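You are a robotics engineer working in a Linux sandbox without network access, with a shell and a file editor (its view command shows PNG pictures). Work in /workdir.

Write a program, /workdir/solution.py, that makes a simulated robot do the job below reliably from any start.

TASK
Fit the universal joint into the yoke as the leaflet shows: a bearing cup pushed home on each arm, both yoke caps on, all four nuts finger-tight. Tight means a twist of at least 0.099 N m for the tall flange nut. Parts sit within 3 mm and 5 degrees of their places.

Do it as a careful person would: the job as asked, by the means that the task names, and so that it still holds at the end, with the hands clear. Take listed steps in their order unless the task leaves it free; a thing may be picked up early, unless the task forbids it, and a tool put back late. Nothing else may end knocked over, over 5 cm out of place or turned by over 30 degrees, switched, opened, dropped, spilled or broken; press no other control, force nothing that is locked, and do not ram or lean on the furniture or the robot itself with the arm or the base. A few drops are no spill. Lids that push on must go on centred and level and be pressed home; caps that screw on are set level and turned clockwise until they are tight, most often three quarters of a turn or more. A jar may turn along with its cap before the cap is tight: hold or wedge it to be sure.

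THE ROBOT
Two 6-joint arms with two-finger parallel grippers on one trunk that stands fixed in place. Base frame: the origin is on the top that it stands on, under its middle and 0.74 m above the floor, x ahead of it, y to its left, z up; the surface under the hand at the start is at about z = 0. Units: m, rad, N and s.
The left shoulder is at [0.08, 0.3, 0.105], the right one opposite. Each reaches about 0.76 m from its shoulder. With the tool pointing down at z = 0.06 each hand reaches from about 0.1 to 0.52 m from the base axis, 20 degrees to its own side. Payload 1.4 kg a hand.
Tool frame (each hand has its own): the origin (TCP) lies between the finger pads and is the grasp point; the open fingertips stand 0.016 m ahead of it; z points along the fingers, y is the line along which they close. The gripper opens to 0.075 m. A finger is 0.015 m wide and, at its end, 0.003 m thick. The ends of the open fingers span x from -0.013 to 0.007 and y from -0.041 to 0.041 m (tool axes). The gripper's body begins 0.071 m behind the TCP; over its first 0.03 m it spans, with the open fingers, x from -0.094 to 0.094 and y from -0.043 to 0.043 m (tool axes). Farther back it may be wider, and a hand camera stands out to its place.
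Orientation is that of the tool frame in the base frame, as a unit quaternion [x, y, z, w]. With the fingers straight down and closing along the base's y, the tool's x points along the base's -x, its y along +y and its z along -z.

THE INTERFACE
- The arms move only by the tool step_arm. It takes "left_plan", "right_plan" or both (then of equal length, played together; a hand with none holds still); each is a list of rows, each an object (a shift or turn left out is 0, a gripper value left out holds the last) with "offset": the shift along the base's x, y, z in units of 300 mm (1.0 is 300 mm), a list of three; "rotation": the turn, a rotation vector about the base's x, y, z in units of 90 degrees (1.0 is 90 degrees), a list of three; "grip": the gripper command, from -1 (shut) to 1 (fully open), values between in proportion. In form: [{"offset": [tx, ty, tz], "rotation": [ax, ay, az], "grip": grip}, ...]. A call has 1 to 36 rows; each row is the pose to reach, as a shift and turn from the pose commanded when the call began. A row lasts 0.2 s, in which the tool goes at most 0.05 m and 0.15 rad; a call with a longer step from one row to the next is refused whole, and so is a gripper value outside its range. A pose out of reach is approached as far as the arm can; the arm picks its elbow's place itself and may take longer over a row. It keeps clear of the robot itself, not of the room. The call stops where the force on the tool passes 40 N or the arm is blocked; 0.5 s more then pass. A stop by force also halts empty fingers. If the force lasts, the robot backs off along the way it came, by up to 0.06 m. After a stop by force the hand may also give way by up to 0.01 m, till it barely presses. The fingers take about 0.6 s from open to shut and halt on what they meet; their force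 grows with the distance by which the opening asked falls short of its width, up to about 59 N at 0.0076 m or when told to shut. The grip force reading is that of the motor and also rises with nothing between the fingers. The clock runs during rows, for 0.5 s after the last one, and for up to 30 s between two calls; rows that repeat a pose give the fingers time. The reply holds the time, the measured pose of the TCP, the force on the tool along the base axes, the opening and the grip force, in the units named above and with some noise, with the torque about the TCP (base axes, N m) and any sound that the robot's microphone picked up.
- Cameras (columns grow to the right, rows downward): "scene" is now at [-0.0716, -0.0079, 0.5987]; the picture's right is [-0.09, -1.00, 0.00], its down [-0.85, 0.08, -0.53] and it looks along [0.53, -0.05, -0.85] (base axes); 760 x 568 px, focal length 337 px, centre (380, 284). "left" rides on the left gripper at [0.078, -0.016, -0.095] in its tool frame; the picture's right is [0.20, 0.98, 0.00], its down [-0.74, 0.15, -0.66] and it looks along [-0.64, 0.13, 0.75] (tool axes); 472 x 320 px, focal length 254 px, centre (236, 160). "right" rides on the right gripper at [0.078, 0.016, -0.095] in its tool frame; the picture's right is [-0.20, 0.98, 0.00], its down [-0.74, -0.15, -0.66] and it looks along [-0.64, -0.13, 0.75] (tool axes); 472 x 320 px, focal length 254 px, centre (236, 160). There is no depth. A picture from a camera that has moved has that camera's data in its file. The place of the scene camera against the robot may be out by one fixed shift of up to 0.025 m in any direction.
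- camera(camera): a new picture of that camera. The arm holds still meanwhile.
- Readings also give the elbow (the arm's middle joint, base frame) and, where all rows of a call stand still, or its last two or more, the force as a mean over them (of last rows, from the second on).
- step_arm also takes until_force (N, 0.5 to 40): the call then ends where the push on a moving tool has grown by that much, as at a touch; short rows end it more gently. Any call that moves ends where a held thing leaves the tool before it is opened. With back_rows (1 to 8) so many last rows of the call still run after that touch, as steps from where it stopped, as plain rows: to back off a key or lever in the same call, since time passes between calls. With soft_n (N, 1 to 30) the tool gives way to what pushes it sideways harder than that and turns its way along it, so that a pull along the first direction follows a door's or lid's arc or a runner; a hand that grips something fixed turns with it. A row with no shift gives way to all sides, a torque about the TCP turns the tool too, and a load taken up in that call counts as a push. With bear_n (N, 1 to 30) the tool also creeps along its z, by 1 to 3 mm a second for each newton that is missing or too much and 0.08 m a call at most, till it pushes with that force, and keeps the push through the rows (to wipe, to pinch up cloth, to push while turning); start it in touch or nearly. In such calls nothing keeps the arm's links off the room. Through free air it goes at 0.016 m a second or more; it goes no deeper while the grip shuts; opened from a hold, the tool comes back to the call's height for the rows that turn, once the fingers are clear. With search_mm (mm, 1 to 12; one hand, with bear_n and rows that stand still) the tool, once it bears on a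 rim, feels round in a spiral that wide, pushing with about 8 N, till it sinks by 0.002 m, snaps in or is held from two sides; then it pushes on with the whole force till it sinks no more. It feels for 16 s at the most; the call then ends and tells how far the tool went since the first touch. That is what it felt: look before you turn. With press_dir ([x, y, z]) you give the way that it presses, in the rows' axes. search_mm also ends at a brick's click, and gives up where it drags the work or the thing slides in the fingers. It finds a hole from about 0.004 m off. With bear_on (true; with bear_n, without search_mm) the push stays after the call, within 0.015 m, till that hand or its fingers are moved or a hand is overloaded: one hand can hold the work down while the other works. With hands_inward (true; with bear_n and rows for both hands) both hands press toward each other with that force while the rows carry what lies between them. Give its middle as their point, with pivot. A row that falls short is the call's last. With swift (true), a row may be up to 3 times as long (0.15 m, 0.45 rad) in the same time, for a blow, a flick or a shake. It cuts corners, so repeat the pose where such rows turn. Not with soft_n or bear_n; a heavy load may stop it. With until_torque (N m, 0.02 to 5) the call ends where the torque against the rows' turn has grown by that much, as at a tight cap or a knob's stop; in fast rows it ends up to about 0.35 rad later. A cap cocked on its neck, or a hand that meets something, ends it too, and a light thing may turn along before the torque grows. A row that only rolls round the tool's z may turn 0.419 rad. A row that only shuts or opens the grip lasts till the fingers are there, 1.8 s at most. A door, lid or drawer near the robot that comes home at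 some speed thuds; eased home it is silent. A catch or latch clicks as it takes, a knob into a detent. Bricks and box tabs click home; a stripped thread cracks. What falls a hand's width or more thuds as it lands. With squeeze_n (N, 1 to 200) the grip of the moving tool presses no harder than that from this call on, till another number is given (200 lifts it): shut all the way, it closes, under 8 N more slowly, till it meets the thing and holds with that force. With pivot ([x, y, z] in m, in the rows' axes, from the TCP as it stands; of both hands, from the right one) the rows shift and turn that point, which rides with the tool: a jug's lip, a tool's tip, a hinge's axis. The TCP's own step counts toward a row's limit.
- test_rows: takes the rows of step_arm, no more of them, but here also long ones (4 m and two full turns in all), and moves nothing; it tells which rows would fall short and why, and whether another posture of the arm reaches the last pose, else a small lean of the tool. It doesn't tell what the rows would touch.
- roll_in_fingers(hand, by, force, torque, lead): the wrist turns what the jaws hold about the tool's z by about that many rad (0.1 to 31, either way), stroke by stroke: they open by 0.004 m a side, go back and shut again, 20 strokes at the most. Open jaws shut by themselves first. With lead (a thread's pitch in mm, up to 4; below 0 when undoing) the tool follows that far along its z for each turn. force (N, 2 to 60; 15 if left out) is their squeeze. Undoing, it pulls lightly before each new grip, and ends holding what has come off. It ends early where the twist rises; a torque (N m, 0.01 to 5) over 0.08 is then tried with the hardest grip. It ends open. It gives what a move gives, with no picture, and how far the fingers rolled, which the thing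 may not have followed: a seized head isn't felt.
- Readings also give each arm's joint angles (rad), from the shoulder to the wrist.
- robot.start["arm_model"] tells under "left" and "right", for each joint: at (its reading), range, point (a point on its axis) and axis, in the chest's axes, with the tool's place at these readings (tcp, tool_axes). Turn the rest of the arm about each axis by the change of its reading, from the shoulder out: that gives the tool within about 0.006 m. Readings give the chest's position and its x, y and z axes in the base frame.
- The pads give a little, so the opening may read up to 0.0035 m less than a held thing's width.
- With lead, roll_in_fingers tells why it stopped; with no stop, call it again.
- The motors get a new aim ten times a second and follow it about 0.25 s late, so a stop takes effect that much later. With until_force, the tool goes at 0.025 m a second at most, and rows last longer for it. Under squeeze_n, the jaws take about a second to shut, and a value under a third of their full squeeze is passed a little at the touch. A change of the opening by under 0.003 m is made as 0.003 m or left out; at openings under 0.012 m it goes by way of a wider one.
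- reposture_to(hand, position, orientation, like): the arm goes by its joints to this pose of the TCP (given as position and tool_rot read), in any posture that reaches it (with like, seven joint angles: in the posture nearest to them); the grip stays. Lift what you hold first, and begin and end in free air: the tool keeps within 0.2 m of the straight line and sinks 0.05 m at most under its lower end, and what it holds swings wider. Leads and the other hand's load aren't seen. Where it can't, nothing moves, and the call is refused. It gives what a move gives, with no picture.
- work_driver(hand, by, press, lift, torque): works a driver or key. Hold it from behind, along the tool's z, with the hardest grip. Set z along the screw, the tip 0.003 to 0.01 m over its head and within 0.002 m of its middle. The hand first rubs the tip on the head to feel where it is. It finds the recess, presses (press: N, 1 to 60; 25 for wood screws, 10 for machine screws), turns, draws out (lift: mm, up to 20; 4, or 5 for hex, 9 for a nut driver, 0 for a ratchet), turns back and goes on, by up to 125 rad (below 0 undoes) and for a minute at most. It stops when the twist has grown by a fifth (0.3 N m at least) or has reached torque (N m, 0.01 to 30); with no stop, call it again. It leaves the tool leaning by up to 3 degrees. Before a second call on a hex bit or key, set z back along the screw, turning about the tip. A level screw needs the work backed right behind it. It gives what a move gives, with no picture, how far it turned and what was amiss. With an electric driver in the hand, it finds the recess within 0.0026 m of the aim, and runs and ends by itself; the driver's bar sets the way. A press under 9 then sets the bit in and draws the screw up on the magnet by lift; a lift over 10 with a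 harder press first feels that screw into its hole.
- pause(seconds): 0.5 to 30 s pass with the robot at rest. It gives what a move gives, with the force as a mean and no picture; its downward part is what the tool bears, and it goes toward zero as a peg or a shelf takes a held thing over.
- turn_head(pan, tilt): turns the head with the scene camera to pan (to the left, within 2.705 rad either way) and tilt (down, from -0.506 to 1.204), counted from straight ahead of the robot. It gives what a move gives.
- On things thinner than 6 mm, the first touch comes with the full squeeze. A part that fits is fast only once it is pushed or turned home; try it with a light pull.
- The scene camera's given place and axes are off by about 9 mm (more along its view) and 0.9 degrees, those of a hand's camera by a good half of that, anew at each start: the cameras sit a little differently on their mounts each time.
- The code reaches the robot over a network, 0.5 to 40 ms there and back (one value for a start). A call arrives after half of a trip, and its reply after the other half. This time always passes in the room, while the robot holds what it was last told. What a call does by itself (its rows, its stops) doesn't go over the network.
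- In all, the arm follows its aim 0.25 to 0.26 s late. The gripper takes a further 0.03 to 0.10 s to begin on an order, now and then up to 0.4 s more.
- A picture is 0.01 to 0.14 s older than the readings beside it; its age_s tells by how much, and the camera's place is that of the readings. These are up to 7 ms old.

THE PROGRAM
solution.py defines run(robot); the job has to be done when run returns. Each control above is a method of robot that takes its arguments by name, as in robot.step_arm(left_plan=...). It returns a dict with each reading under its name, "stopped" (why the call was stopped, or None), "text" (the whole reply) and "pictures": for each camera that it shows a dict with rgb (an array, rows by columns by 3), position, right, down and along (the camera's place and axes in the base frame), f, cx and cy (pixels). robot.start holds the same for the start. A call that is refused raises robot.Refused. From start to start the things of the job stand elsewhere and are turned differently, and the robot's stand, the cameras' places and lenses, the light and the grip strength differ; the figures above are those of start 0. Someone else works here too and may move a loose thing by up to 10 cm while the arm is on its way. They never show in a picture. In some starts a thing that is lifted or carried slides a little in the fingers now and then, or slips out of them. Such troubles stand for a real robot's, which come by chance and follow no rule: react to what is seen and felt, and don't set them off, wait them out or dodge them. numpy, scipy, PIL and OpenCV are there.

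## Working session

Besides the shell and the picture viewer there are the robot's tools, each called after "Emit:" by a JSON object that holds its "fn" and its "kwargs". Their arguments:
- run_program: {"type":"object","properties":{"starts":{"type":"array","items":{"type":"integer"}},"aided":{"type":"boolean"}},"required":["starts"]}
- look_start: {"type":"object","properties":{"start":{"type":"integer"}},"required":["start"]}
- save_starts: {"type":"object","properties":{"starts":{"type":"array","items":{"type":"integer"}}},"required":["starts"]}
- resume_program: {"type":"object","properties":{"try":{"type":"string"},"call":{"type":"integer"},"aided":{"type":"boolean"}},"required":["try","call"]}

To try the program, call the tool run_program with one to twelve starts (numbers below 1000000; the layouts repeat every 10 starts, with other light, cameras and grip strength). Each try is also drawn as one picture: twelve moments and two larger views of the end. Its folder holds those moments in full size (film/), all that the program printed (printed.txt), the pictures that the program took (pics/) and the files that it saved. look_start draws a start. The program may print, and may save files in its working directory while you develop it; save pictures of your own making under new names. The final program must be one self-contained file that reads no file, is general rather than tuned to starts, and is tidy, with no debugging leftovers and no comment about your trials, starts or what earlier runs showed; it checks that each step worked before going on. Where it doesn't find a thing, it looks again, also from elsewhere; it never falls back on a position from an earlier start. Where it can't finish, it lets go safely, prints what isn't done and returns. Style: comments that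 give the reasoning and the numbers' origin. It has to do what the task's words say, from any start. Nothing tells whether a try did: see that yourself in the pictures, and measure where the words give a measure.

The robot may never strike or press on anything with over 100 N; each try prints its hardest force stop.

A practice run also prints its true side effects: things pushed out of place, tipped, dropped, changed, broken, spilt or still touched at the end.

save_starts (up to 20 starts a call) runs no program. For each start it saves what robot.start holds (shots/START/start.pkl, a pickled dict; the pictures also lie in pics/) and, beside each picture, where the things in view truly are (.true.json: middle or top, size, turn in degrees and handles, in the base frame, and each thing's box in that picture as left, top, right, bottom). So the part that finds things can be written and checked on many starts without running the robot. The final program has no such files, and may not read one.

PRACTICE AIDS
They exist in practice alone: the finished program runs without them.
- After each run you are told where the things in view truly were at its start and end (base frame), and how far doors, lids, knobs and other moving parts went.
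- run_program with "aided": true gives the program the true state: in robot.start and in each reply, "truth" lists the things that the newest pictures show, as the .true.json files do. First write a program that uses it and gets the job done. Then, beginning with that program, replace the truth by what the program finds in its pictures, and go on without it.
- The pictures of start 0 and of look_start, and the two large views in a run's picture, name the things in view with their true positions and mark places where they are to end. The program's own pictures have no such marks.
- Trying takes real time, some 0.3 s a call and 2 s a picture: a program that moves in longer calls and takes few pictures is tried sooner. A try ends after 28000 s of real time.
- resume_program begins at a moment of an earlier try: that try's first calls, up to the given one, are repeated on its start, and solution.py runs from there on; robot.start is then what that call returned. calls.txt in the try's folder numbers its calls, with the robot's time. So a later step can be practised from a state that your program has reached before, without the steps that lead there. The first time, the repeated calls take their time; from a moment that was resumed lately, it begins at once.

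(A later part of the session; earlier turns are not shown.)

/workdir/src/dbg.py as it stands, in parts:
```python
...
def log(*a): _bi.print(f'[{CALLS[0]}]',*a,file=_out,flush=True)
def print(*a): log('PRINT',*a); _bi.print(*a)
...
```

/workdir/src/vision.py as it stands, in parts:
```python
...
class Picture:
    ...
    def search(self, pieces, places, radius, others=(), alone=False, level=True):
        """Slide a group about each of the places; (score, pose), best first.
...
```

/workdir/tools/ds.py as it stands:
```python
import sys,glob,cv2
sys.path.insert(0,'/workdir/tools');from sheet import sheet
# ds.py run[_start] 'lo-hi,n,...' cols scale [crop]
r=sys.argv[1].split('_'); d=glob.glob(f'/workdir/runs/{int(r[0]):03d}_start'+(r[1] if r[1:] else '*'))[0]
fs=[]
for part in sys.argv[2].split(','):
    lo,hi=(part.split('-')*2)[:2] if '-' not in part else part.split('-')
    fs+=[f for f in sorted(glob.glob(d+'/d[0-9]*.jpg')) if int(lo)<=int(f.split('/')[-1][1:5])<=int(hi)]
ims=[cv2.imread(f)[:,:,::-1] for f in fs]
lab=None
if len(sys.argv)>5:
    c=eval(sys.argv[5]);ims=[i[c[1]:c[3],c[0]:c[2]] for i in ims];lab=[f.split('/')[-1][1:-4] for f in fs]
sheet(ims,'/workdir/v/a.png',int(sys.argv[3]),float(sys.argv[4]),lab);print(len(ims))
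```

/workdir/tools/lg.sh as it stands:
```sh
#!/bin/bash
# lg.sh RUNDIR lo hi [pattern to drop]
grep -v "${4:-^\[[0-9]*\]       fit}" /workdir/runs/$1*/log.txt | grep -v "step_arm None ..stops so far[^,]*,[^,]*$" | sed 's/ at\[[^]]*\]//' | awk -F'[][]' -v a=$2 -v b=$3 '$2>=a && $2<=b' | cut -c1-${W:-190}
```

View /workdir/v/a.png

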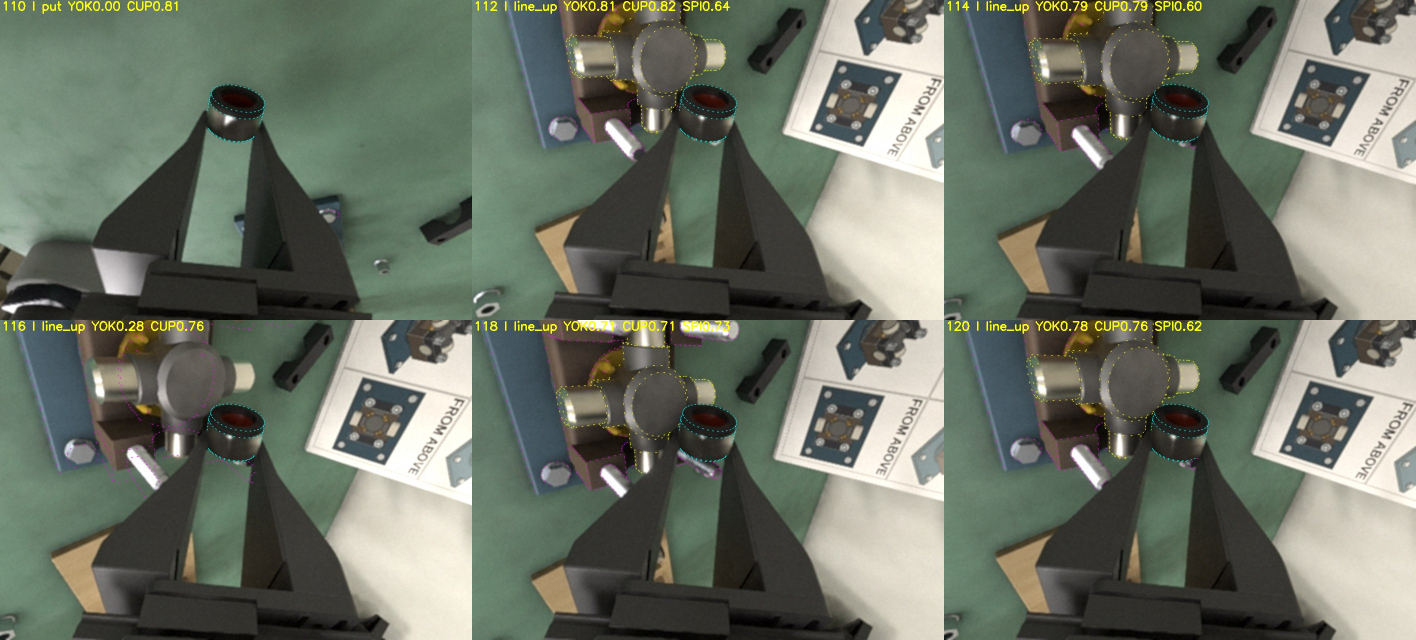

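```bash
cd /workdir && cat > tools/t112.py <<'EOF'
import glob,re,sys,numpy as np
R=[]
for f in sorted(sum((glob.glob(f'/workdir/runs/0{r}_*/log.txt') for r in sys.argv[1:]),[])):
    tag=''
    for l in open(f):
        m=re.match(r'\[\d+\] > (\w+)',l)
        if m: tag=m[1]
        m=re.search(r'^\[(\d+)\]\s+travel .*miss\[([^]]*)\].*F=\[([^]]*)\]',l)
        if m:
            v=np.array(m[2].split(),float); F=np.array(m[3].split(','),float); R.append((np.linalg.norm(v[:3]),np.linalg.norm(v[3:]),np.linalg.norm(F),f.split('/')[3],m[1],tag,v,F))
a=np.array([r[:3] for r in R]); print(len(a),np.percentile(a,[50,90,99,99.7],axis=0).round(1))
for r in sorted(R,key=lambda r:-r[0])[:22]: print('%.1f %.1f %.1f'%r[:3],*r[3:])
EOF
python3 tools/t112.py 50 52; python3 - <<'EOF'
import glob,re,numpy as np
# last line_up watch before work_in: lateral offset
R=[]
for f in sorted(glob.glob('/workdir/runs/05[02]_*/log.txt')):
    last=None;goal=''
    for l in open(f):
        if '> achieve' in l: goal=l.split('achieve')[1].split('t=')[0]
        m=re.search(r'watch .*off seat\[([^]]*)\]',l)
        if m: last=np.array(m[1].split(),float)
        if 'work_in' in l:
            lat=np.linalg.norm(last[1:]) if 'cup' in goal else np.linalg.norm(last[:2])
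            R.append((lat,'start' if '> work' in l else 'end',f.split('/')[3],l.split(']')[0],goal,last))
for k in ('start','end'):
    S=sorted([r for r in R if r[1]==k],key=lambda r:-r[0]); print(k,len(S),np.percentile([r[0] for r in S],[50,90,99]).round(1))
    for r in S[:8]: print('  %.1f'%r[0],*r[2:])
EOF
```

```text
2518 [[1.9 0.6 3. ]
 [3.3 0.9 5.4]
 [5.6 1.3 7.8]
 [8.1 1.5 9.3]]
42.1 10.5 16.7 052_start125 111 insert [10.2 34.6 21.7  9.6 -4.2  0.2] [ 2.5 15.3  6.2]
22.4 6.1 2.1 050_start108 1351 put_down [ 4.1 22.   0.2  5.4  2.7  0.6] [-0.7 -1.8 -0.8]
14.3 3.1 4.8 050_start108 115 pick [ -6.1 -11.4  -6.   -2.8   1.4  -0.1] [-2.8 -3.9  0.6]
13.2 0.6 2.2 050_start107 32 insert [-10.5   6.4   4.7   0.5  -0.2  -0.3] [ 0.3 -1.8 -1.3]
12.3 0.9 1.8 052_start127 32 insert [-9.4  7.3  3.1  0.5 -0.2 -0.7] [-0.6 -0.8 -1.5]
9.9 1.7 2.5 050_start108 56 insert [8.7 0.4 4.8 1.  1.1 0.8] [-0.9  0.4 -2.3]
8.6 1.5 2.0 052_start125 38 insert [-3.5  7.9 -0.3  1.2  0.9  0.2] [-1.3 -0.6 -1.4]
8.3 1.9 3.4 050_start111 49 insert [ 0.3  7.9 -2.6  1.3  1.1  0.8] [-0.6  1.  -3.2]
8.0 1.4 3.2 050_start104 32 insert [-2.7  5.6 -5.   0.9  1.1  0. ] [ 0.3 -2.5 -2. ]
7.6 2.0 17.2 050_start108 1324 insert [-1.3 -7.3  1.7 -1.6 -0.6 -1. ] [-2.8 -1.4 16.9]
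7.3 0.5 3.9 052_start133 414 insert [ 3.7  6.2  0.9 -0.  -0.5 -0.1] [ 2.3 -2.8  1.4]
7.2 0.4 2.4 052_start124 1109 park [ 0.7  4.   5.9  0.3 -0.   0.3] [-1.8  1.5  0.3]
7.0 1.3 10.7 050_start108 1576 screw [-0.4  0.6  7.   0.8 -1.   0.4] [-2.1 -2.1 10.3]
6.9 0.6 2.7 052_start125 87 put_down [ 3.8 -5.8  0.1 -0.3 -0.5  0.1] [-1.4 -2.2  0.7]
6.9 0.9 3.1 052_start125 339 visit [ 0.8  6.7 -1.4 -0.4  0.6 -0.6] [2.9 1.2 0.1]
6.9 0.5 1.3 052_start125 7 park [-2.3 -1.   6.4  0.4 -0.1 -0.2] [-0.4 -0.5  1.1]
6.7 0.9 0.6 052_start125 457 put_down [0.1 6.2 2.6 0.5 0.3 0.7] [0.4 0.  0.5]
6.6 0.9 4.9 052_start129 399 park [ 5.7  1.1  3.2 -0.4 -0.6  0.5] [-4.2  0.9 -2.3]
6.2 1.6 0.4 052_start124 31 insert [-1.2  5.5 -2.6  0.6  1.2  0.8] [-0.3  0.2 -0.1]
5.9 0.7 2.1 052_start124 1099 visit [-2.7 -5.2 -0.9 -0.3  0.1  0.6] [1.7 0.2 1.2]
5.9 1.3 5.5 052_start124 1191 park [ 0.8  5.8 -0.1  0.3 -0.6  1.1] [-5.2  0.4 -1.8]
5.8 0.8 5.3 052_start128 79 pick [-5.2 -2.2 -1.4 -0.4  0.7  0.2] [-4.  -3.5 -0.5]
start 304 [0.6 1.4 4.3]
  26.6 052_start125 [122  the cup of the first saddle  [ 11.1 -19.8  17.8]
  4.6 050_start106 [323  the cup of the first free arm  [-19.4   0.3   4.6]
  4.5 052_start125 [273  the cup of the second saddle  [-19.9   0.9   4.4]
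  4.3 052_start124 [120  the cup of the first saddle  [-20.6  -0.6   4.3]
  3.2 052_start127 [254  the cup of the first free arm  [-20.2  -0.5   3.2]
  2.7 050_start109 [178  the cup of the second saddle  [-20.1   0.2   2.7]
  2.6 050_start105 [606  the second nut  [-1.1 -2.4  8.4]
  2.5 052_start129 [284  the cup of the first free arm  [-19.9   0.5   2.5]
end 304 [0.7 1.9 3.8]
  30.5 052_start125 [124  the cup of the first saddle  [ 20.9 -20.7  22.4]
  4.3 052_start132 [277  the cup of the first free arm  [-15.6   3.4   2.7]
  4.1 050_start105 [104  the cup of the first saddle  [-3.9 -1.5  3.8]
  3.8 050_start111 [147  the cup of the first saddle  [-7.5  0.1  3.8]
  3.3 052_start142 [179  the cup of the second saddle  [-4.4  0.1  3.3]
  3.0 052_start142 [249  the cup of the first free arm  [-15.1  -0.5   3. ]
  3.0 052_start132 [261  the cup of the first free arm  [-15.6   2.5   1.7]
  2.9 052_start125 [189  the cup of the first saddle  [-7.5 -0.8  2.8]
```

```bash
cd /workdir && grep -n "not hand.calibrated)\|not stroke.hand.calibrated)" src/*.py | cut -c1-170; grep -n "PRINT" runs/052_start124/log.txt | cut -c1-150; W=190 tools/lg.sh 052_start124 1010 1130 | grep "PRINT\|identify.*nut\[\|> inspect\|find\| pick \|shove" | cut -c1-190 | tail -32
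```

```text
src/job.py:371:        best = cheapest(Choice(cost + 0.5 * (hand is not self.busy) + 2 * (not hand.calibrated), hand, place=end)
src/job.py:442:        stroke = min(map(self.stroke, self.hands), key=lambda stroke: stroke.cost + (not stroke.hand.calibrated))
src/plan.py:267:        return on_the_way + 0.04 * goal.shorts[:, None, None] / MM + 5 * side_on + 0.4 * (not hand.calibrated)
src/plan.py:281:        risks = np.array([self.bench_risks(hand, grasps, place, thing) + 0.4 * (not hand.calibrated) for hand in hands])
src/plan.py:308:                risks = room.risk(hand, tools, 0.0) + 50 * (back[:, 0] - back.min()) + 1 + tools[:, 2, 2] + 0.4 * (not hand.calibrated)
src/scout.py:93:        return tools, costs + way + 0.5 * (hand is not self.busy) + 0.7 * (not hand.calibrated), eyes
550:[191] PRINT Working on the cup of the second saddle: the cup has slipped out of the fingers.
1490:[507] PRINT Working on the first nut: stopped in row 8 (left hand): the held thing left the tool; the commanded pose is now the measured one.
1494:[508] PRINT Working on the first nut: the nut has slipped out of the fingers.
2091:[844] PRINT Working on the third nut: the nut is no longer where it was.
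2339:[993] PRINT Working on the fourth nut: the nut is no longer where it was.
2614:[1069] PRINT Working on the fourth nut: stopped in row 15 (left hand): the held thing left the tool; the commanded pose is now the measured one.
2618:[1070] PRINT Working on the fourth nut: the nut has slipped out of the fingers.
2732:[1105] PRINT Working on the fourth nut: there is no way to take the nut.
2744:[1107] PRINT Working on the fourth nut: there is no way to take the nut.
2759:[1110] PRINT Working on the fourth nut: there is no way to take the nut.
3289:[1347] PRINT The joint is fitted and the nuts are tight.
[1094] > inspect [-21.0 -439.5 8.0] nut 0.0360 t=1958.4 real=2242
[1098] > inspect [444.0 -56.0 8.0] nut 0.0400 t=1971.3 real=2254
[1100] > inspect [444.0 120.0 8.0] nut 0.0440 t=1978.9 real=2263
[1102]    identify  [444.0 120.0 8.0] nut 0.0440 -> nut[441.8 101.3 8.3 -60.1 -95.6 -110.2]  (1.3s) 
[1102]    find nut [341.7 44.6 0.0] -> nut[441.8 101.3 8.3 -60.1 -95.6 -110.2]  (44.2s) 
[1102]    pick nut[441.8 101.3 8.3 -60.1 -95.6 -110.2]  -> Choice(inf right w=0.013000000000000001 short=None grasp[0.0 0.0 13.5 0.0 180.0 0.0])
[1102]    shove nut[441.8 101.3 8.3 -60.1 -95.6 -110.2]  Choice(inf right w=0.013000000000000001 short=None grasp[0.0 0.0 13.5 0.0 180.0 0.0]) -> Choice(inf right w=0.013000000000000001 shor
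[1102] > inspect [441.8 101.3 8.3] nut t=1985.6 real=2271
[1105]    identify  [438.5 102.5 8.0] nut 0.2000 -> nut[445.6 104.0 7.6 59.4 -87.6 -83.1]  (1.2s) 
[1105] PRINT Working on the fourth nut: there is no way to take the nut.
[1105] > pick t=1998.8 real=2278
[1105]    find nut [341.7 44.6 0.0] -> nut[445.6 104.0 7.6 59.4 -87.6 -83.1]  (0.0s) 
[1105]    pick nut[445.6 104.0 7.6 59.4 -87.6 -83.1]  -> Choice(inf right w=0.013000000000000001 short=None grasp[0.0 0.0 13.5 0.0 180.0 0.0])
[1105]    shove nut[445.6 104.0 7.6 59.4 -87.6 -83.1]  Choice(inf right w=0.013000000000000001 short=None grasp[0.0 0.0 13.5 0.0 180.0 0.0]) -> Choice(inf right w=0.013000000000000001 short=
[1105] > inspect [445.6 104.0 7.6] nut t=1998.8 real=2280
[1107]    identify  [440.0 104.3 8.0] nut 0.2000 -> nut[445.3 104.4 7.6 54.4 -93.1 -88.3]  (1.1s) 
[1107] PRINT Working on the fourth nut: there is no way to take the nut.
[1107] > pick t=2003.8 real=2284
[1107]    find nut [341.7 44.6 0.0] -> nut[445.3 104.4 7.6 54.4 -93.1 -88.3]  (0.0s) 
[1107]    pick nut[445.3 104.4 7.6 54.4 -93.1 -88.3]  -> Choice(inf right w=0.013000000000000001 short=None grasp[0.0 0.0 13.5 0.0 180.0 0.0])
[1107]    shove nut[445.3 104.4 7.6 54.4 -93.1 -88.3]  Choice(inf right w=0.013000000000000001 short=None grasp[0.0 0.0 13.5 0.0 180.0 0.0]) -> Choice(inf right w=0.013000000000000001 short=
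[1107] > inspect [445.3 104.4 7.6] nut t=2003.8 real=2286
[1110] PRINT Working on the fourth nut: there is no way to take the nut.
[1110] > pick t=2019.2 real=2297
[1110] > inspect [316.0 -72.0 8.0] nut 0.0000 t=2019.2 real=2297
[1112] > inspect [268.0 -72.0 8.0] nut 0.0040 t=2030.9 real=2306
[1116] > inspect [476.0 200.0 8.0] nut 0.0080 t=2040.8 real=2314
[1118] > inspect [332.0 -40.0 8.0] nut 0.0120 t=2048.8 real=2324
[1121] > inspect [205.3 -213.3 8.0] nut 0.0160 t=2063.9 real=2334
[1124] > inspect [316.0 8.0 8.0] nut 0.0200 t=2074.4 real=2345
[1128] > inspect [427.1 -129.5 8.0] nut 0.0240 t=2091.9 real=2358
[1130] > inspect [615.1 -303.5 8.0] nut 0.0280 t=2094.3 real=2365
```

```bash
cd /workdir && W=190 tools/lg.sh 052_start124 1130 1230 | grep "PRINT\|identify.*nut\[\|find\| pick \|shove" | cut -c1-190 | head -12; python3 tools/ds.py 52_124 '1102,1105,1107,1110,1116,1070' 3 0.5; ls runs/052_start124/m11*.png | head -3; ls runs/052_start124/ck_11*
```

```text
[1169]    identify  [443.0 102.0 8.0] nut 0.2760 -> nut[440.5 104.7 7.6 13.2 124.2 117.8]  (1.2s) 
[1169]    find nut [341.7 44.6 0.0] -> nut[440.5 104.7 7.6 13.2 124.2 117.8]  (79.5s) 
[1169]    pick nut[440.5 104.7 7.6 13.2 124.2 117.8]  -> Choice(inf right w=0.013000000000000001 short=None grasp[0.0 0.0 13.5 0.0 180.0 0.0])
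[1169]    shove nut[440.5 104.7 7.6 13.2 124.2 117.8]  Choice(inf right w=0.013000000000000001 short=None grasp[0.0 0.0 13.5 0.0 180.0 0.0]) -> Choice(8.8 left w=None short=[-0.01552914 -0.0
[1169] > shove nut[440.5 104.7 7.6 13.2 124.2 117.8]  Choice(8.8 left w=None short=[-0.01552914 -0.05795555  0.        ]  place[434.4 127.9 20.1 54.5 119.9 6.6]) t=2238.0 real=2487
[1181] > pick t=2270.3 real=2507
[1190]    identify  [427.1 61.2 8.0] nut 0.2080 -> nut[422.7 56.2 8.5 28.6 100.9 101.3]  (1.1s) 
[1190]    find nut [432.8 75.7 0.0] -> nut[422.7 56.2 8.5 28.6 100.9 101.3]  (9.4s) 
[1190]    pick nut[422.7 56.2 8.5 28.6 100.9 101.3]  -> Choice(5.8 left w=0.013000000000000001 short=None grasp[0.1 13.4 0.0 89.0 -15.7 -15.7])
[1194]    identify  [422.7 56.2 8.5] -> nut[418.8 64.7 8.4 18.4 103.4 98.8]  (1.2s) 
[1194] > pick t=2307.9 real=2537
[1194]    find nut [432.8 75.7 0.0] -> nut[418.8 65.0 8.5 22.9 104.6 106.1]  (0.0s) 
5
runs/052_start124/m1100.png
runs/052_start124/m1102.png
runs/052_start124/m1105.png
runs/052_start124/ck_1105.pkl
runs/052_start124/ck_1107.pkl
runs/052_start124/ck_1110.pkl
runs/052_start124/ck_1181.pkl
runs/052_start124/ck_1194.pkl
```

View /workdir/v/a.png

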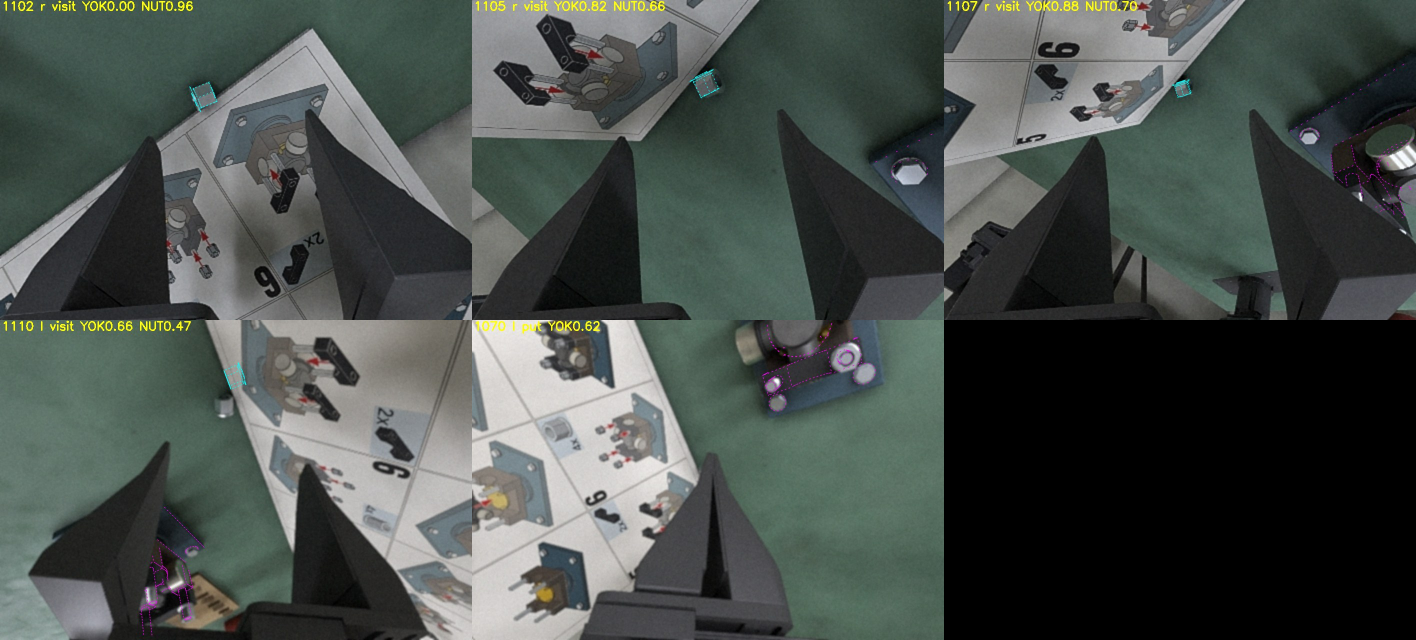

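```bash
cd /workdir && wc -l src/*.py && cat src/job.py
```

```text
   325 src/arm.py
   321 src/bench.py
   154 src/dbg.py
    28 src/draw.py
   200 src/geo.py
   551 src/job.py
   149 src/kinds.py
   192 src/parts.py
   403 src/plan.py
   212 src/scout.py
   244 src/vision.py
  2779 total


# ---------------------------------------------------------------- the job

NUT_HOME = 91.5 * MM        # the height of a nut's middle when it is down on the cap
NEARLY_HOME = NUT_HOME + 3 * MM     # pictures give that height to 1.5 mm; a crossed thread would jam 6 mm up
PITCH = 1.25 * MM           # of the M8 studs
TIGHT = 0.15                # N m at which a stroke stops: half as much again as the task asks
ROUND_NUT = 0.022           # an opening that leaves 4 mm beside its corners
BEARING = 10                # N upward that tell of a touch; the joints' friction gives 3 that way
OVER_NUT = pose(0.014 * EZ)     # from a grip on a nut to where the tips are 6 mm above it


def plan_of_work(yoke):
    """The leaflet's steps: the spider, the cups in the saddles, the free cups, the caps, the nuts crosswise."""
    centre, circling, sideways = yoke @ AXIS, [1.5 * EX, 1.5 * EY], [2.7 * EY, 0 * EZ]
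    yield Goal("the spider", SPIDERS, centre, EZ, lead=15, catch=2, shorts=[0], sway=circling)
    for k, arm in zip((0, 2, 1, 3), ("first saddle", "second saddle", "first free arm", "second free arm")):
        seat = centre @ spin(k * 90 * DEG * EZ) @ lying_at(32.3 * MM * EX, math.pi)
        catch, shorts = (8, [0, 3, 6]) if k % 2 else (10, [0, 3, 6, 9])
        yield Goal(f"the cup of the {arm}", CUPS, seat, -EX, lead=20, catch=catch, shorts=shorts, sway=sideways)
    for side, name in ((1, "first"), (-1, "second")):
        seat = centre @ lying_at(np.array([side * STUD_X, 0, CAP_HEIGHT / 2]) * MM, math.pi / 2)
        yield Goal(f"the {name} cap", CAPS, seat, EZ, lead=35, catch=12, shorts=[0, 3, 6], sway=circling)
    for a, b, name in ((1, 1, "first"), (-1, -1, "second"), (1, -1, "third"), (-1, 1, "fourth")):
        seat = yoke @ pose(np.array([a * STUD_X, b * STUD_Y, STUD_TOP + 2]) * MM)      # where its thread takes
        yield Goal(f"the {name} nut", NUTS, seat, EZ, lead=8, catch=2.5, shorts=[0], sway=circling)


def in_pads(planned, place, share=1.0):
    """Between the pads a part can only slide and turn in their plane."""
    return nudged(planned, share * gap(planned, place) * [1, 0, 1, 0, 1, 0])


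def apart(A, B, lever):
    """How far two poses differ, with a turn counted at the end of a lever."""
    return size(gap(A, B) * [1, 1, 1, lever, lever, lever])


class Fitter(Scout):
    """Brings the parts to their places."""

    def __init__(self, robot):
        super().__init__(robot)
        self.goals, self.steps, self.goal, self.planner = [], [], None, None
        self.hint = None        # near where the next part is to be looked for
        self.taken = None       # the held part's pose in the hand when it was gripped, or when it last slid
        self.misfits = 0        # how often it would not go in

    # ---- measuring

    @property
    def seat(self):
        """A cup's place follows the spider, which has a millimetre of play; in a saddle it follows half way."""
        goal, spider = self.goal, self.goals[0]
        if goal.kind is not CUPS:
            return goal.seat
        on_arm = spider.thing.place @ inverse(spider.seat) @ goal.seat
        in_saddle = abs(goal.seat[:3, 0] @ self.bench.yoke[:3, 0]) > 0.5
        place = goal.seat[:3, 3] + (on_arm - goal.seat)[:3, 3] * [1, 1, 0] * (0.5 if in_saddle else 1.0) + 0.3 * MM * EZ
        return pose(place, goal.seat[:3, :3] if in_saddle else lying_at(place, heading(on_arm[:3, 0]))[:3, :3])

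    @property
    def way_out(self):
        return self.seat[:3, :3] @ self.goal.way_out

    def standing_out(self, place):
        return float((place - self.seat)[:3, 3] @ self.way_out)

    def follow_spider(self, picture):
        spider = self.goals[0]
        if self.goal.kind is CUPS and picture.tied:
            match = picture.fit(single(SPIDER), spider.thing.place, spider.seat, belief([1, 1, 0.3], [0.5, 0.5, 3]),
                                self.bench.assembly(spider.thing) + self.carried(picture))
            if match.share > 0.45 and match.count > 50:
                spider.thing.place = match.place

    def spider_is_askew(self):
        """Till a cup holds it, a push on its arm may turn it. At 3.5 degrees the arm's chamfer misses a cup in the saddle."""
        spider = self.goals[0]
        return self.goal.kind is CUPS and len(self.bench.fitted) == 1 and abs(gap(spider.seat, spider.thing.place)[5]) > 3.5 * DEG

    def measure(self, picture, distances):
        """The pose of a part that is on its way in, about so far from its seat; None if it isn't there."""
        goal, seat, along = self.goal, self.seat, np.abs(self.goal.way_out)
        pieces, others = single(goal.kind.shape), self.bench.assembly(goal.thing)
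        firmness = belief(0.7 + 3 * along, 2 + 10 * along * (goal.kind is NUTS), seat[:3, :3])
        turns = (-20, 0, 20) if goal.kind is NUTS else (0,)
        starts = [seat @ pose(goal.way_out * distance) @ spin(angle * DEG * EZ) for distance in distances for angle in turns]
        matches = [picture.fit(pieces, start, start, firmness, others, reaches=(3, 2, 2))
                   for _, start in picture.search(pieces, starts, 2, others)[:3]]
        match = max(matches, key=lambda one: one.share, default=None)
        if match is None or match.count < 30:
            return None
        score = picture.slide(picture.template(pieces, match.place, others), 0)[0]
        merit = match.share - picture.shows_through(goal.kind.shape, match.place, others) + 2 * score
        return match.place if merit > 0.45 else None

    def check(self):
        """Look where the part truly is; gives how far it stands out. One that is not there is to be found anew.

        Where two pushes seem to have done nothing, the view may mislead, so the next ones are from new sides.
        """
        goal, point = self.goal, self.seat[:3, 3]
        self.visits = self.visits if goal.pushes > 1 else []
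        lowest = NUT_HOME - point[2] if goal.kind is NUTS else 0
        for _ in range(4):
            picture = self.visit(point + 0.012 * EZ, goal.thing, self.way_out)
            if picture is None or not picture.tied:
                continue
            self.follow_spider(picture)
            place = self.measure(picture, np.arange(lowest, goal.lead, 1.5 * MM))
            if place is not None:
                goal.thing.place = place
                return self.standing_out(place)
        self.bench.fitted.remove(goal.thing)
        goal.thing, goal.pushes = None, 0
        self.lose_track(point)
        raise Trouble(f"{goal.name} is not in its place")

    def lose_track(self, point, radius=0.14):
        """Someone may have moved a part by 0.1 m, or it may have rolled."""
        self.hint = point * [1, 1, 0]
        self.forget(point, radius)

    def confirm(self, picture, thing):
        """From over a part it shows best which way round it lies."""
        seen = None if thing is self.goal.rejected else self.bench.identify(picture, thing.place[:3, 3])
        if seen is None or size((seen.place - thing.place)[:2, 3]) > 0.015:
            return
        if seen.kind is not thing.kind or min(apart(thing.place, seen.place @ S, 0.03) for S in seen.kind.symmetries) > 0.025:
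            self.bench.loose.remove(thing)
            self.bench.enter(seen)
            raise Trouble(f"the {thing.kind.name} does not lie as it seemed to")

    def relocate(self, picture, thing, place, radius):
        """A loose part's pose as this picture has it, if it lies within so many metres of where it seemed to."""
        merit, match = self.bench.locate(picture, thing.kind, place, radius, spread=0.7 * radius / MM, tries=3)
        if merit < 0.7:
            self.lose_track(thing.place[:3, 3])
            self.bench.chart(picture)
            raise Trouble(f"the {thing.kind.name} is no longer where it was")
        thing.place = settled(match.place, thing.place)
        return match.place

    def watch(self):
        """A picture with a part in the hand: is it still there, and has it slid?

        Pictures tell little along the line of sight, so the pose at the grip keeps a pull on the estimate.
        """
        hand, held = self.busy, self.held
        picture = self.look(hand)
        if hand.width < 0.006:
            self.note_loss(picture.tool @ held.place)
            raise Trouble(f"the {held.kind.name} has slipped out of the fingers")
        pieces, others, axes = single(held.kind.shape), self.bench.assembly(), picture.tool[:3, :3]
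        expected, firmness = picture.tool @ in_pads(self.taken, held.place, 0.6), belief([1.5, 0.3, 1.5], [0.7, 1.5, 0.7], axes)
        match = picture.fit(pieces, picture.tool @ held.place, expected, firmness, others)
        if match.share < 0.7:
            starts = [nudged(expected, np.r_[axes[:, 2] * z, axes[:, 1] * angle * DEG])
                      for z in (-0.004, 0, 0.004, 0.008) for angle in range(-60, 61, 10)]
            for _, start in picture.search(pieces, starts, 10, others, level=False)[:4]:
                start = picture.tool @ in_pads(self.taken, inverse(picture.tool) @ start)
                other = picture.fit(pieces, start, start, firmness, others)
                match = other if other.share > match.share + 0.08 else match
        if held.kind is NUTS and match.share < 0.8:     # one that lay on its side may have its flange at the other end
            start = nudged(match.place, np.r_[0, 0, 0, math.pi * axes[:, 1]])
            other = picture.fit(pieces, start, start, firmness, others)
            match = other if other.share > max(0.8, match.share + 0.15) else match
        if match.share > 0.3:
            held.place = inverse(picture.tool) @ match.place
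        if apart(self.taken, held.place, 0.025) > 0.004:
            self.taken = in_pads(self.taken, held.place)
        self.follow_spider(picture)
        return picture

    def note_loss(self, place):
        """A part that is lost close to its seat may have stayed in it."""
        kind, self.held = self.held.kind, None
        offset = (place - self.seat)[:3, 3]
        if size(np.cross(offset, self.way_out)) < 0.006 and size(offset) < self.goal.lead + 0.012:
            self.goal.thing = Thing(kind, self.seat)
            self.bench.fitted.append(self.goal.thing)
        else:
            self.lose_track(place[:3, 3])

    # ---- taking

    def withdraw(self, hand, distance=0.025):
        """Out along the fingers as far as the arm lets it, and a little up."""
        place = hand.chain.tool(hand.aimed())
        for share in (1, 0.5):
            away = pose(0.003 * EZ) @ place @ pose(-share * distance * EZ)
            if hand.margin(hand.chain.solve(away)) > 0:
                hand.glide(away, pressing=True, rest=1)
                return

    def pick(self):
        thing = self.find(self.goal.kind, self.hint)
        choice = self.planner.pick(thing)
        if choice.cost > 2 * STOP_COST + 2:
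            choice = self.planner.shove(thing, choice)
        hand, planned = choice.hand, thing.place
        if not np.isfinite(choice.cost):
            if thing is self.goal.rejected:
                raise DeadEnd(f"the {thing.kind.name} can't be taken out again")
            self.bench.loose.remove(thing)
            self.inspect(thing.place[:3, 3], thing.kind)        # from another side more of its surroundings may show
            raise NoRoom(f"there is no way to take the {thing.kind.name}")
        if not hand.calibrated:
            self.planner = None
            return self.calibrate(hand)
        if choice.grasp is None:
            return self.shove(thing, choice)
        self.go(hand, HOVER @ thing.place @ choice.grasp, min(choice.width + self.goal.spare(thing), OPENING))
        picture = self.look(hand)
        self.confirm(picture, thing)
        place = self.relocate(picture, thing, planned, 0.02)
        if apart(planned, thing.place, 0.03) > 0.008:
            return self.bench.clear_round(thing)        # the grasp is to be chosen anew
        for height in (0.012, 0, 0, 0, 0, 0):
            ending = hand.glide(pose(height * EZ) @ place @ choice.grasp, pace=0.01)
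            if ending or hand.reading("ft_force")[2] > BEARING:
                self.withdraw(hand)
                raise Trouble(ending or "the hand met something")
            place = self.relocate(self.look(hand), thing, place, 0.004)
            miss = (inverse(hand.place) @ place @ choice.grasp)[:3, 3]
            if size(miss * [1, 0.4, 1]) < 0.9 * MM:     # along y the pads centre the part
                break
        self.grip(hand, thing, choice.width)
        self.taken, self.misfits = in_pads(inverse(choice.grasp), inverse(hand.place) @ place), 0
        self.held = Thing(thing.kind, self.taken)
        self.bench.loose.remove(thing)
        hand.glide(HOVER @ hand.place, pace=0.008)

    def shove(self, thing, choice):
        """Push a part into the open, slowly so that it does not roll on; there it is looked for anew."""
        hand = choice.hand
        self.go(hand, HOVER @ choice.place, 0.0)
        self.look(hand)
        self.lose_track(thing.place[:3, 3] + choice.short / 2, SHOVE)
        ending = (hand.glide(choice.place, pace=0.008) or hand.glide(pose(choice.short) @ choice.place, pace=0.004, pressing=True)
                  or hand.glide(pose(0.9 * choice.short) @ choice.place, pressing=True, rest=0))
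        hand.glide(HOVER @ hand.place, pressing=True)
        if ending:
            raise Trouble(ending)
        self.inspect(thing.place[:3, 3] + choice.short, thing.kind)

    def grip(self, hand, thing, width):
        """At 30 N the pads give by 0.3 to 1 mm. A wider reading means that they hold more, such as a cup's cradle."""
        hand.open_to(0, squeeze_n=30)
        if not -3.5 * MM < hand.width - width < (0 if thing.kind is CUPS else 2.2 * MM):
            hand.open_to(min(width + self.goal.spare(thing), OPENING))
            self.withdraw(hand)
            self.lose_track(thing.place[:3, 3])
            raise Trouble(f"the fingers did not close on the {thing.kind.name} as they should")
        if thing.kind is not NUTS:
            hand.open_to(0, squeeze_n=50)

    # ---- putting

    def let_go(self, spare):
        """The wrist is soft and would spring up, so first the part's weight is handed over to what it rests on."""
        hand = self.busy
        hand.press(hand.place, -self.held.kind.weight * EZ)
        thing, self.held = Thing(self.held.kind, hand.place @ self.held.place), None
        hand.open_to(min(hand.width + spare + MM, OPENING))
        self.withdraw(hand)
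        return thing

    def put(self, aside=False):
        """A part that twice would not go in is put down, to be looked at and taken anew."""
        self.watch()
        choice = self.planner.put(self.busy, inverse(self.held.place), self.busy.width + MM, aside or self.misfits > 1)
        if not np.isfinite(choice.cost):
            raise NoRoom(f"there is no way to put the {self.held.kind.name} anywhere")
        (self.put_down if choice.short is None else self.insert)(choice)

    def has_slid(self, planned):
        return apart(planned, self.held.place, 0.025) > 0.003

    def put_down(self, choice):
        hand, planned = self.busy, self.held.place
        self.go(hand, HOVER @ choice.place @ inverse(planned))
        self.watch()
        if self.has_slid(planned):
            return
        lowest = min(carry(choice.place, self.held.kind.shape.corners)[:, 2].min(), 0)
        for height in (0.006, -1.5 * MM):       # a little into the bench, so that it is sure to be down
            if hand.glide(pose((height - lowest) * EZ) @ choice.place @ inverse(self.held.place), pace=0.008):
                hand.glide(HOVER @ hand.place)
                raise Trouble(f"the {self.held.kind.name} did not come down as it should")
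        thing = self.let_go(SPARE)
        thing.place = thing.kind.at_rest(thing.place)
        self.bench.enter(thing)
        self.hint = thing.place[:3, 3]
        self.room.failures.append(self.errand)      # to take it the same way again would lead round in a circle

    def holding(self, choice, distance, aside):
        """The tool's pose with the part so far out of its seat, and a little aside."""
        return pose(self.way_out * distance + aside) @ self.seat @ choice.place @ inverse(self.held.place)

    def insert(self, choice):
        """Line the part up just outside its place and work it in.

        If it stays on a rim, it most likely sits nearer to the camera than it seems to, or farther from it;
        a cup most of all, since it has no corners.
        """
        goal, hand, planned = self.goal, self.busy, self.held.place
        self.go(hand, self.holding(choice, goal.lead + 0.008, 0))
        sight = np.cross(self.way_out, np.cross(hand.place[:3, :3] @ SIGHT, self.way_out))
        for aside in (np.outer([0, -1, 1, -2, 2], sight) * (1.6 if goal.kind is CUPS else 0.9) + 0.7 * EZ) * MM:
            if self.spider_is_askew():
                self.misfits = 2
                raise Trouble("the spider has turned aside")
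            if not self.line_up(choice, aside, planned):
                return
            if self.work_in(choice, aside) < goal.catch:
                goal.thing = self.let_go(SLACK)
                goal.thing.place = goal.thing.place @ inverse(choice.place)
                return self.bench.fitted.append(goal.thing)
            hand.glide(self.holding(choice, goal.lead + 0.007, aside), pace=0.008, pressing=True)
        self.misfits += 1
        raise Trouble(f"{goal.name} does not go in")

    def line_up(self, choice, aside, planned):
        """By sight, and along the way in, so that the joints' friction acts as it will later. False if the part slid."""
        tied = self.watch().tied
        for distance in (0.004, 0.002, 0, 0, 0):
            if self.has_slid(planned):
                return False
            self.busy.glide(self.holding(choice, self.goal.lead + distance, aside), pace=0.008)
            picture = self.watch()
            tied |= picture.tied
            miss = gap(picture.tool @ self.held.place, self.holding(choice, self.goal.lead, aside) @ self.held.place)
            if distance == 0 and size(np.cross(miss[:3], self.way_out)) < 0.7 * MM and size(np.cross(miss[3:], self.way_out)) < 1.5 * DEG:
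                break
        if not tied:
            self.misfits += 1
            raise Trouble("the yoke does not show from here")
        return True

    def work_in(self, choice, aside):
        """Sway the part in, step by step; gives how far it then stands out.

        The wrist yields 2 to 5 mm to a newton, so where the part lags, some force is added. A part that
        comes down on a stud stays where it first touches, so it is to get there without swaying.
        """
        goal, out, force, stride = self.goal, self.goal.lead, 0, 6.5 * MM
        for step in range(10):
            target = max(out - stride, choice.short - 2 * MM)
            sway = goal.sway @ self.seat[:3, :3].T * (1 + force / 8) * (step > 0 or goal.kind is CUPS)
            ending = self.busy.press(self.holding(choice, target, aside), -force * self.way_out, sway, pressing=step > 0)
            before, out = out, self.standing_out(self.watch().tool @ self.held.place)
            stuck = before - out < MM or (not force and out - target > 2.5 * MM)
            if ending or out < min(choice.short + 1.2 * MM, goal.catch - 0.8 * MM) or (stuck and (out < goal.catch or force == 4)):
                break
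            force += 2 * stuck
            stride = MM if stuck else before - out if force else max(6.5 * MM, goal.lead - out)
        return out

    # ---- bringing home

    def push(self, force):
        """Push the part in with the tips of the shut fingers."""
        goal, out = self.goal, self.way_out
        face = self.seat @ pose(goal.way_out * (goal.kind.shape.corners @ goal.way_out).max(),
                                turn(np.cross(goal.way_out, EX) * math.pi / 2))
        back = pose(out * (max(self.standing_out(goal.thing.place), 0) + 0.005))
        ends = face @ PUSHES
        best = cheapest(Choice(cost + 0.5 * (hand is not self.busy) + 2 * (not hand.calibrated), hand, place=end)
                        for hand in self.hands
                        for cost, end in zip(self.room.risk(hand, np.array([ends, back @ ends]), 0.0, goal.thing).max(0), ends))
        hand = best.hand
        if not np.isfinite(best.cost):
            raise NoRoom(f"the fingers can't get behind {goal.name}")
        if not hand.calibrated:
            return self.calibrate(hand)
        self.go(hand, pose(out * 0.004) @ back @ best.place, 0.0)
        self.look(hand)
        hand.glide(back @ best.place)
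        if not hand.glide(best.place, pace=0.003, rest=0, pressing=True):
            hand.press(best.place, -out * force)
        hand.glide(back @ best.place, pace=0.005, rest=0, pressing=True)
        goal.pushes += 1
        goal.thing.place = self.seat

    def stroke(self, hand):
        """The cost, the start and the length (rad) of the longest clear clockwise stroke from a grip on two flats.

        The tips stand 1.7 mm below the nut's middle. Far out, the wrist's range calls for a little lean.
        """
        nut, angles, choices = self.goal.thing, np.arange(-12, 36) * 15 * DEG, []
        for pitch, cost in ((0, 0.0), (7 * DEG, 0.5)):
            grasp = pose(-1.7 * MM * EZ, hanging(0, pitch)) @ pose(-FINGER_SKIN[0] * EZ)
            tools = np.array([nut.place @ spin(-angle * EZ) @ grasp for angle in angles])
            risks = self.room.risk(hand, np.array([tools, OVER_NUT @ tools]), ROUND_NUT, nut).max(0)
            choices += [Choice(cost + 0.3 * risks[first:last + 1].max() + 6 / (last - first), hand, place=tools[first],
                               short=angles[last] - angles[first])
                        for first in range(0, 24, 4) for last in range(first + 3, first + 16)]
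        return cheapest(choices)

    def note_nut(self, place):
        """On its stud a nut has only a height and a yaw."""
        self.goal.thing.place = lying_at([*self.goal.seat[:2, 3], place[2, 3]], heading(place[:3, 0]))

    def poise(self, hand):
        """Turn the open fingers back above the nut, and look how it stands. Gives the next stroke."""
        nut, stroke = self.goal.thing, self.stroke(hand)
        if np.isfinite(stroke.cost):
            hand.roll(OVER_NUT @ stroke.place)
            match = self.look(hand).fit(single(NUT), nut.place, nut.place, belief([0.7, 0.7, 1.5], [1, 1, 10]), self.bench.assembly(nut))
            if match.share > 0.4:
                self.note_nut(match.place)
            stroke = self.stroke(hand)
        if not np.isfinite(stroke.cost):
            raise NoRoom(f"there is no room to turn {self.goal.name}")
        return stroke

    def turn_nut(self, hand, stroke):
        """One stroke, from above the nut to above it. Gives how far it went, and whether the torque stopped it."""
        nut, turned, ending = self.goal.thing, 0.0, None
        hand.glide(OVER_NUT @ stroke.place, stroke.place, pace=0.007)
        if size((hand.place - stroke.place)[:3, 3]) < 3.5 * MM:     # else a finger stands on the nut
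            hand.open_to(0, squeeze_n=30)
        if 11.5 * MM < hand.width < 15.5 * MM:                      # 13 mm over the flats, 15 over the corners
            sinking, before = 0.8 * MM + stroke.short / (2 * math.pi) * PITCH, hand.joints[5]
            shares = [*np.linspace(0, 1, 1 + round(stroke.short / (15 * DEG)))[1:], 1]
            path = [hand.chain.solve(nudged(nut.place, -share * np.r_[sinking * EZ, stroke.short * EZ]) @ inverse(nut.place) @ stroke.place)
                    for share in shares]
            ending = hand.run(path, pressing=True, until_torque=TIGHT, swift=bool(nut.place[2, 3] > NEARLY_HOME))
            turned = abs(hand.joints[5] - before)
            self.note_nut(nudged(nut.place, -turned * np.r_[PITCH / (2 * math.pi) * EZ, EZ]))
        hand.open_to(ROUND_NUT)
        hand.run([hand.chain.solve(OVER_NUT @ hand.chain.tool(hand.aimed()))] * 2, pressing=True)
        return turned, "torque" in (ending or "")

    def screw(self):
        """Turn the nut down stroke by stroke. It is tight when it is down and twice refuses the torque."""
        goal, nut = self.goal, self.goal.thing
        self.note_nut(nut.place)
        stroke = min(map(self.stroke, self.hands), key=lambda stroke: stroke.cost + (not stroke.hand.calibrated))
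        hand, due, refusals, misses = stroke.hand, nut.place[2, 3], 0, 0
        if not np.isfinite(stroke.cost):
            raise NoRoom(f"no hand can turn {goal.name}")
        if not hand.calibrated:
            return self.calibrate(hand)
        self.go(hand, OVER_NUT @ stroke.place, ROUND_NUT)
        stroke = self.poise(hand)
        while refusals < 2:
            if nut.place[2, 3] - due > 3 * MM or misses > 3:
                raise Trouble(f"{goal.name} does not follow the fingers")
            turned, refused = self.turn_nut(hand, stroke)
            refusals = refusals + 1 if refused and turned < 12 * DEG else int(refused)
            due, misses = due - turned / (2 * math.pi) * PITCH, misses + (turned < 30 * DEG and not refused)
            stroke = self.poise(hand)
        if nut.place[2, 3] > NEARLY_HOME:
            raise Trouble(f"{goal.name} jams before it is down")
        self.settle(lying_at([*goal.seat[:2, 3], NUT_HOME], heading(nut.place[:3, 0])))

    def settle(self, place):
        self.goal.thing.place, self.goal.done = place, True
        self.bench.firm.append(self.goal.thing)

    def finish(self):
        """Home is within half of the task's 3 mm; after more and harder pushes, within all of it."""
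        goal, out = self.goal, self.check()
        home = out < np.clip(1 + 0.5 * goal.pushes, 1.5, 3) * MM
        if goal.kind is NUTS:
            self.screw()
        elif home and goal.kind is CAPS:
            self.settle(goal.seat)
        elif home and (goal.pushes or goal.kind is SPIDERS):
            goal.done = True
        elif goal.pushes < 5:
            self.push(8 + 4 * goal.pushes)
        else:
            raise DeadEnd(f"{goal.name} does not go home")

    # ---- the whole

    def achieve(self, goal):
        """Each step goes by what is in the hand and in the yoke, so after a trouble the work goes on from there.

        Where there is no room, or the work drags on beyond the usual dozen steps, ever closer poses are put up with.
        """
        self.goal, self.planner, self.hint = goal, None, self.bench.yoke[:3, 3]
        self.room.failures, self.room.stoppages, self.visits = [], [], []
        goal.done, troubles, cramped = False, 0, 0
        for step in range(70):
            self.room.leeway = min(0.6 * cramped + 0.05 * max(step - 12, 0), 3) * MM
            try:
                if goal.thing:
                    self.finish()
                elif self.spider_is_askew() and not self.held:
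                    return self.take_back(self.goals[0])
                else:
                    self.planner = self.planner or Planner(self.room, goal, self.seat)
                    (self.put if self.held else self.pick)()
                if goal.done:
                    return
            except Trouble as trouble:
                print(f"Working on {goal.name}: {trouble}.")
                troubles, self.planner = troubles + 1, None
                if troubles > 15:
                    break
                if isinstance(trouble, NoRoom):
                    cramped += 1
                elif self.errand:
                    self.room.failures.append(self.errand)
        raise DeadEnd(f"{goal.name} takes too many steps")

    def take_back(self, goal):
        """Count a fitted part as loose, so that it is taken and set anew."""
        self.bench.fitted.remove(goal.thing)
        self.bench.loose.append(goal.thing)
        goal.rejected, goal.thing, goal.done = goal.thing, None, False
        self.steps.insert(0, goal)

    def work(self):
        """Work on one cup may shift another, so they are looked at again before the caps hide them, and at the end."""
        if self.bench is None:
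            self.survey()
            self.goals = list(plan_of_work(self.bench.yoke))
            self.steps = self.goals[:5] + self.goals[1:4] + self.goals[5:] + self.goals[3:5]
        for _ in range(len(self.steps) + 8):
            if self.steps:
                self.achieve(self.steps[0])
                self.steps = self.steps[self.steps[0].done:]

    def leave(self):
        """Put down what is in the hand, and get the hands clear."""
        for _ in range(6):
            try:
                if not self.held:
                    return self.park()
                self.planner = Planner(self.room, self.goal, self.seat)
                self.put(aside=True)
            except Trouble as trouble:
                print(f"Clearing up: {trouble}.")


def run(robot):
    fitter = Fitter(robot)
    try:
        fitter.work()
    except (Trouble, DeadEnd) as trouble:
        print(f"Stopped: {trouble}.")
    fitter.leave()
    missing = [goal.name for goal in fitter.goals if not goal.done] if fitter.goals else ["all of it"]
    print("Not done: " + ", ".join(missing) + "." if missing else "The joint is fitted and the nuts are tight.")
```

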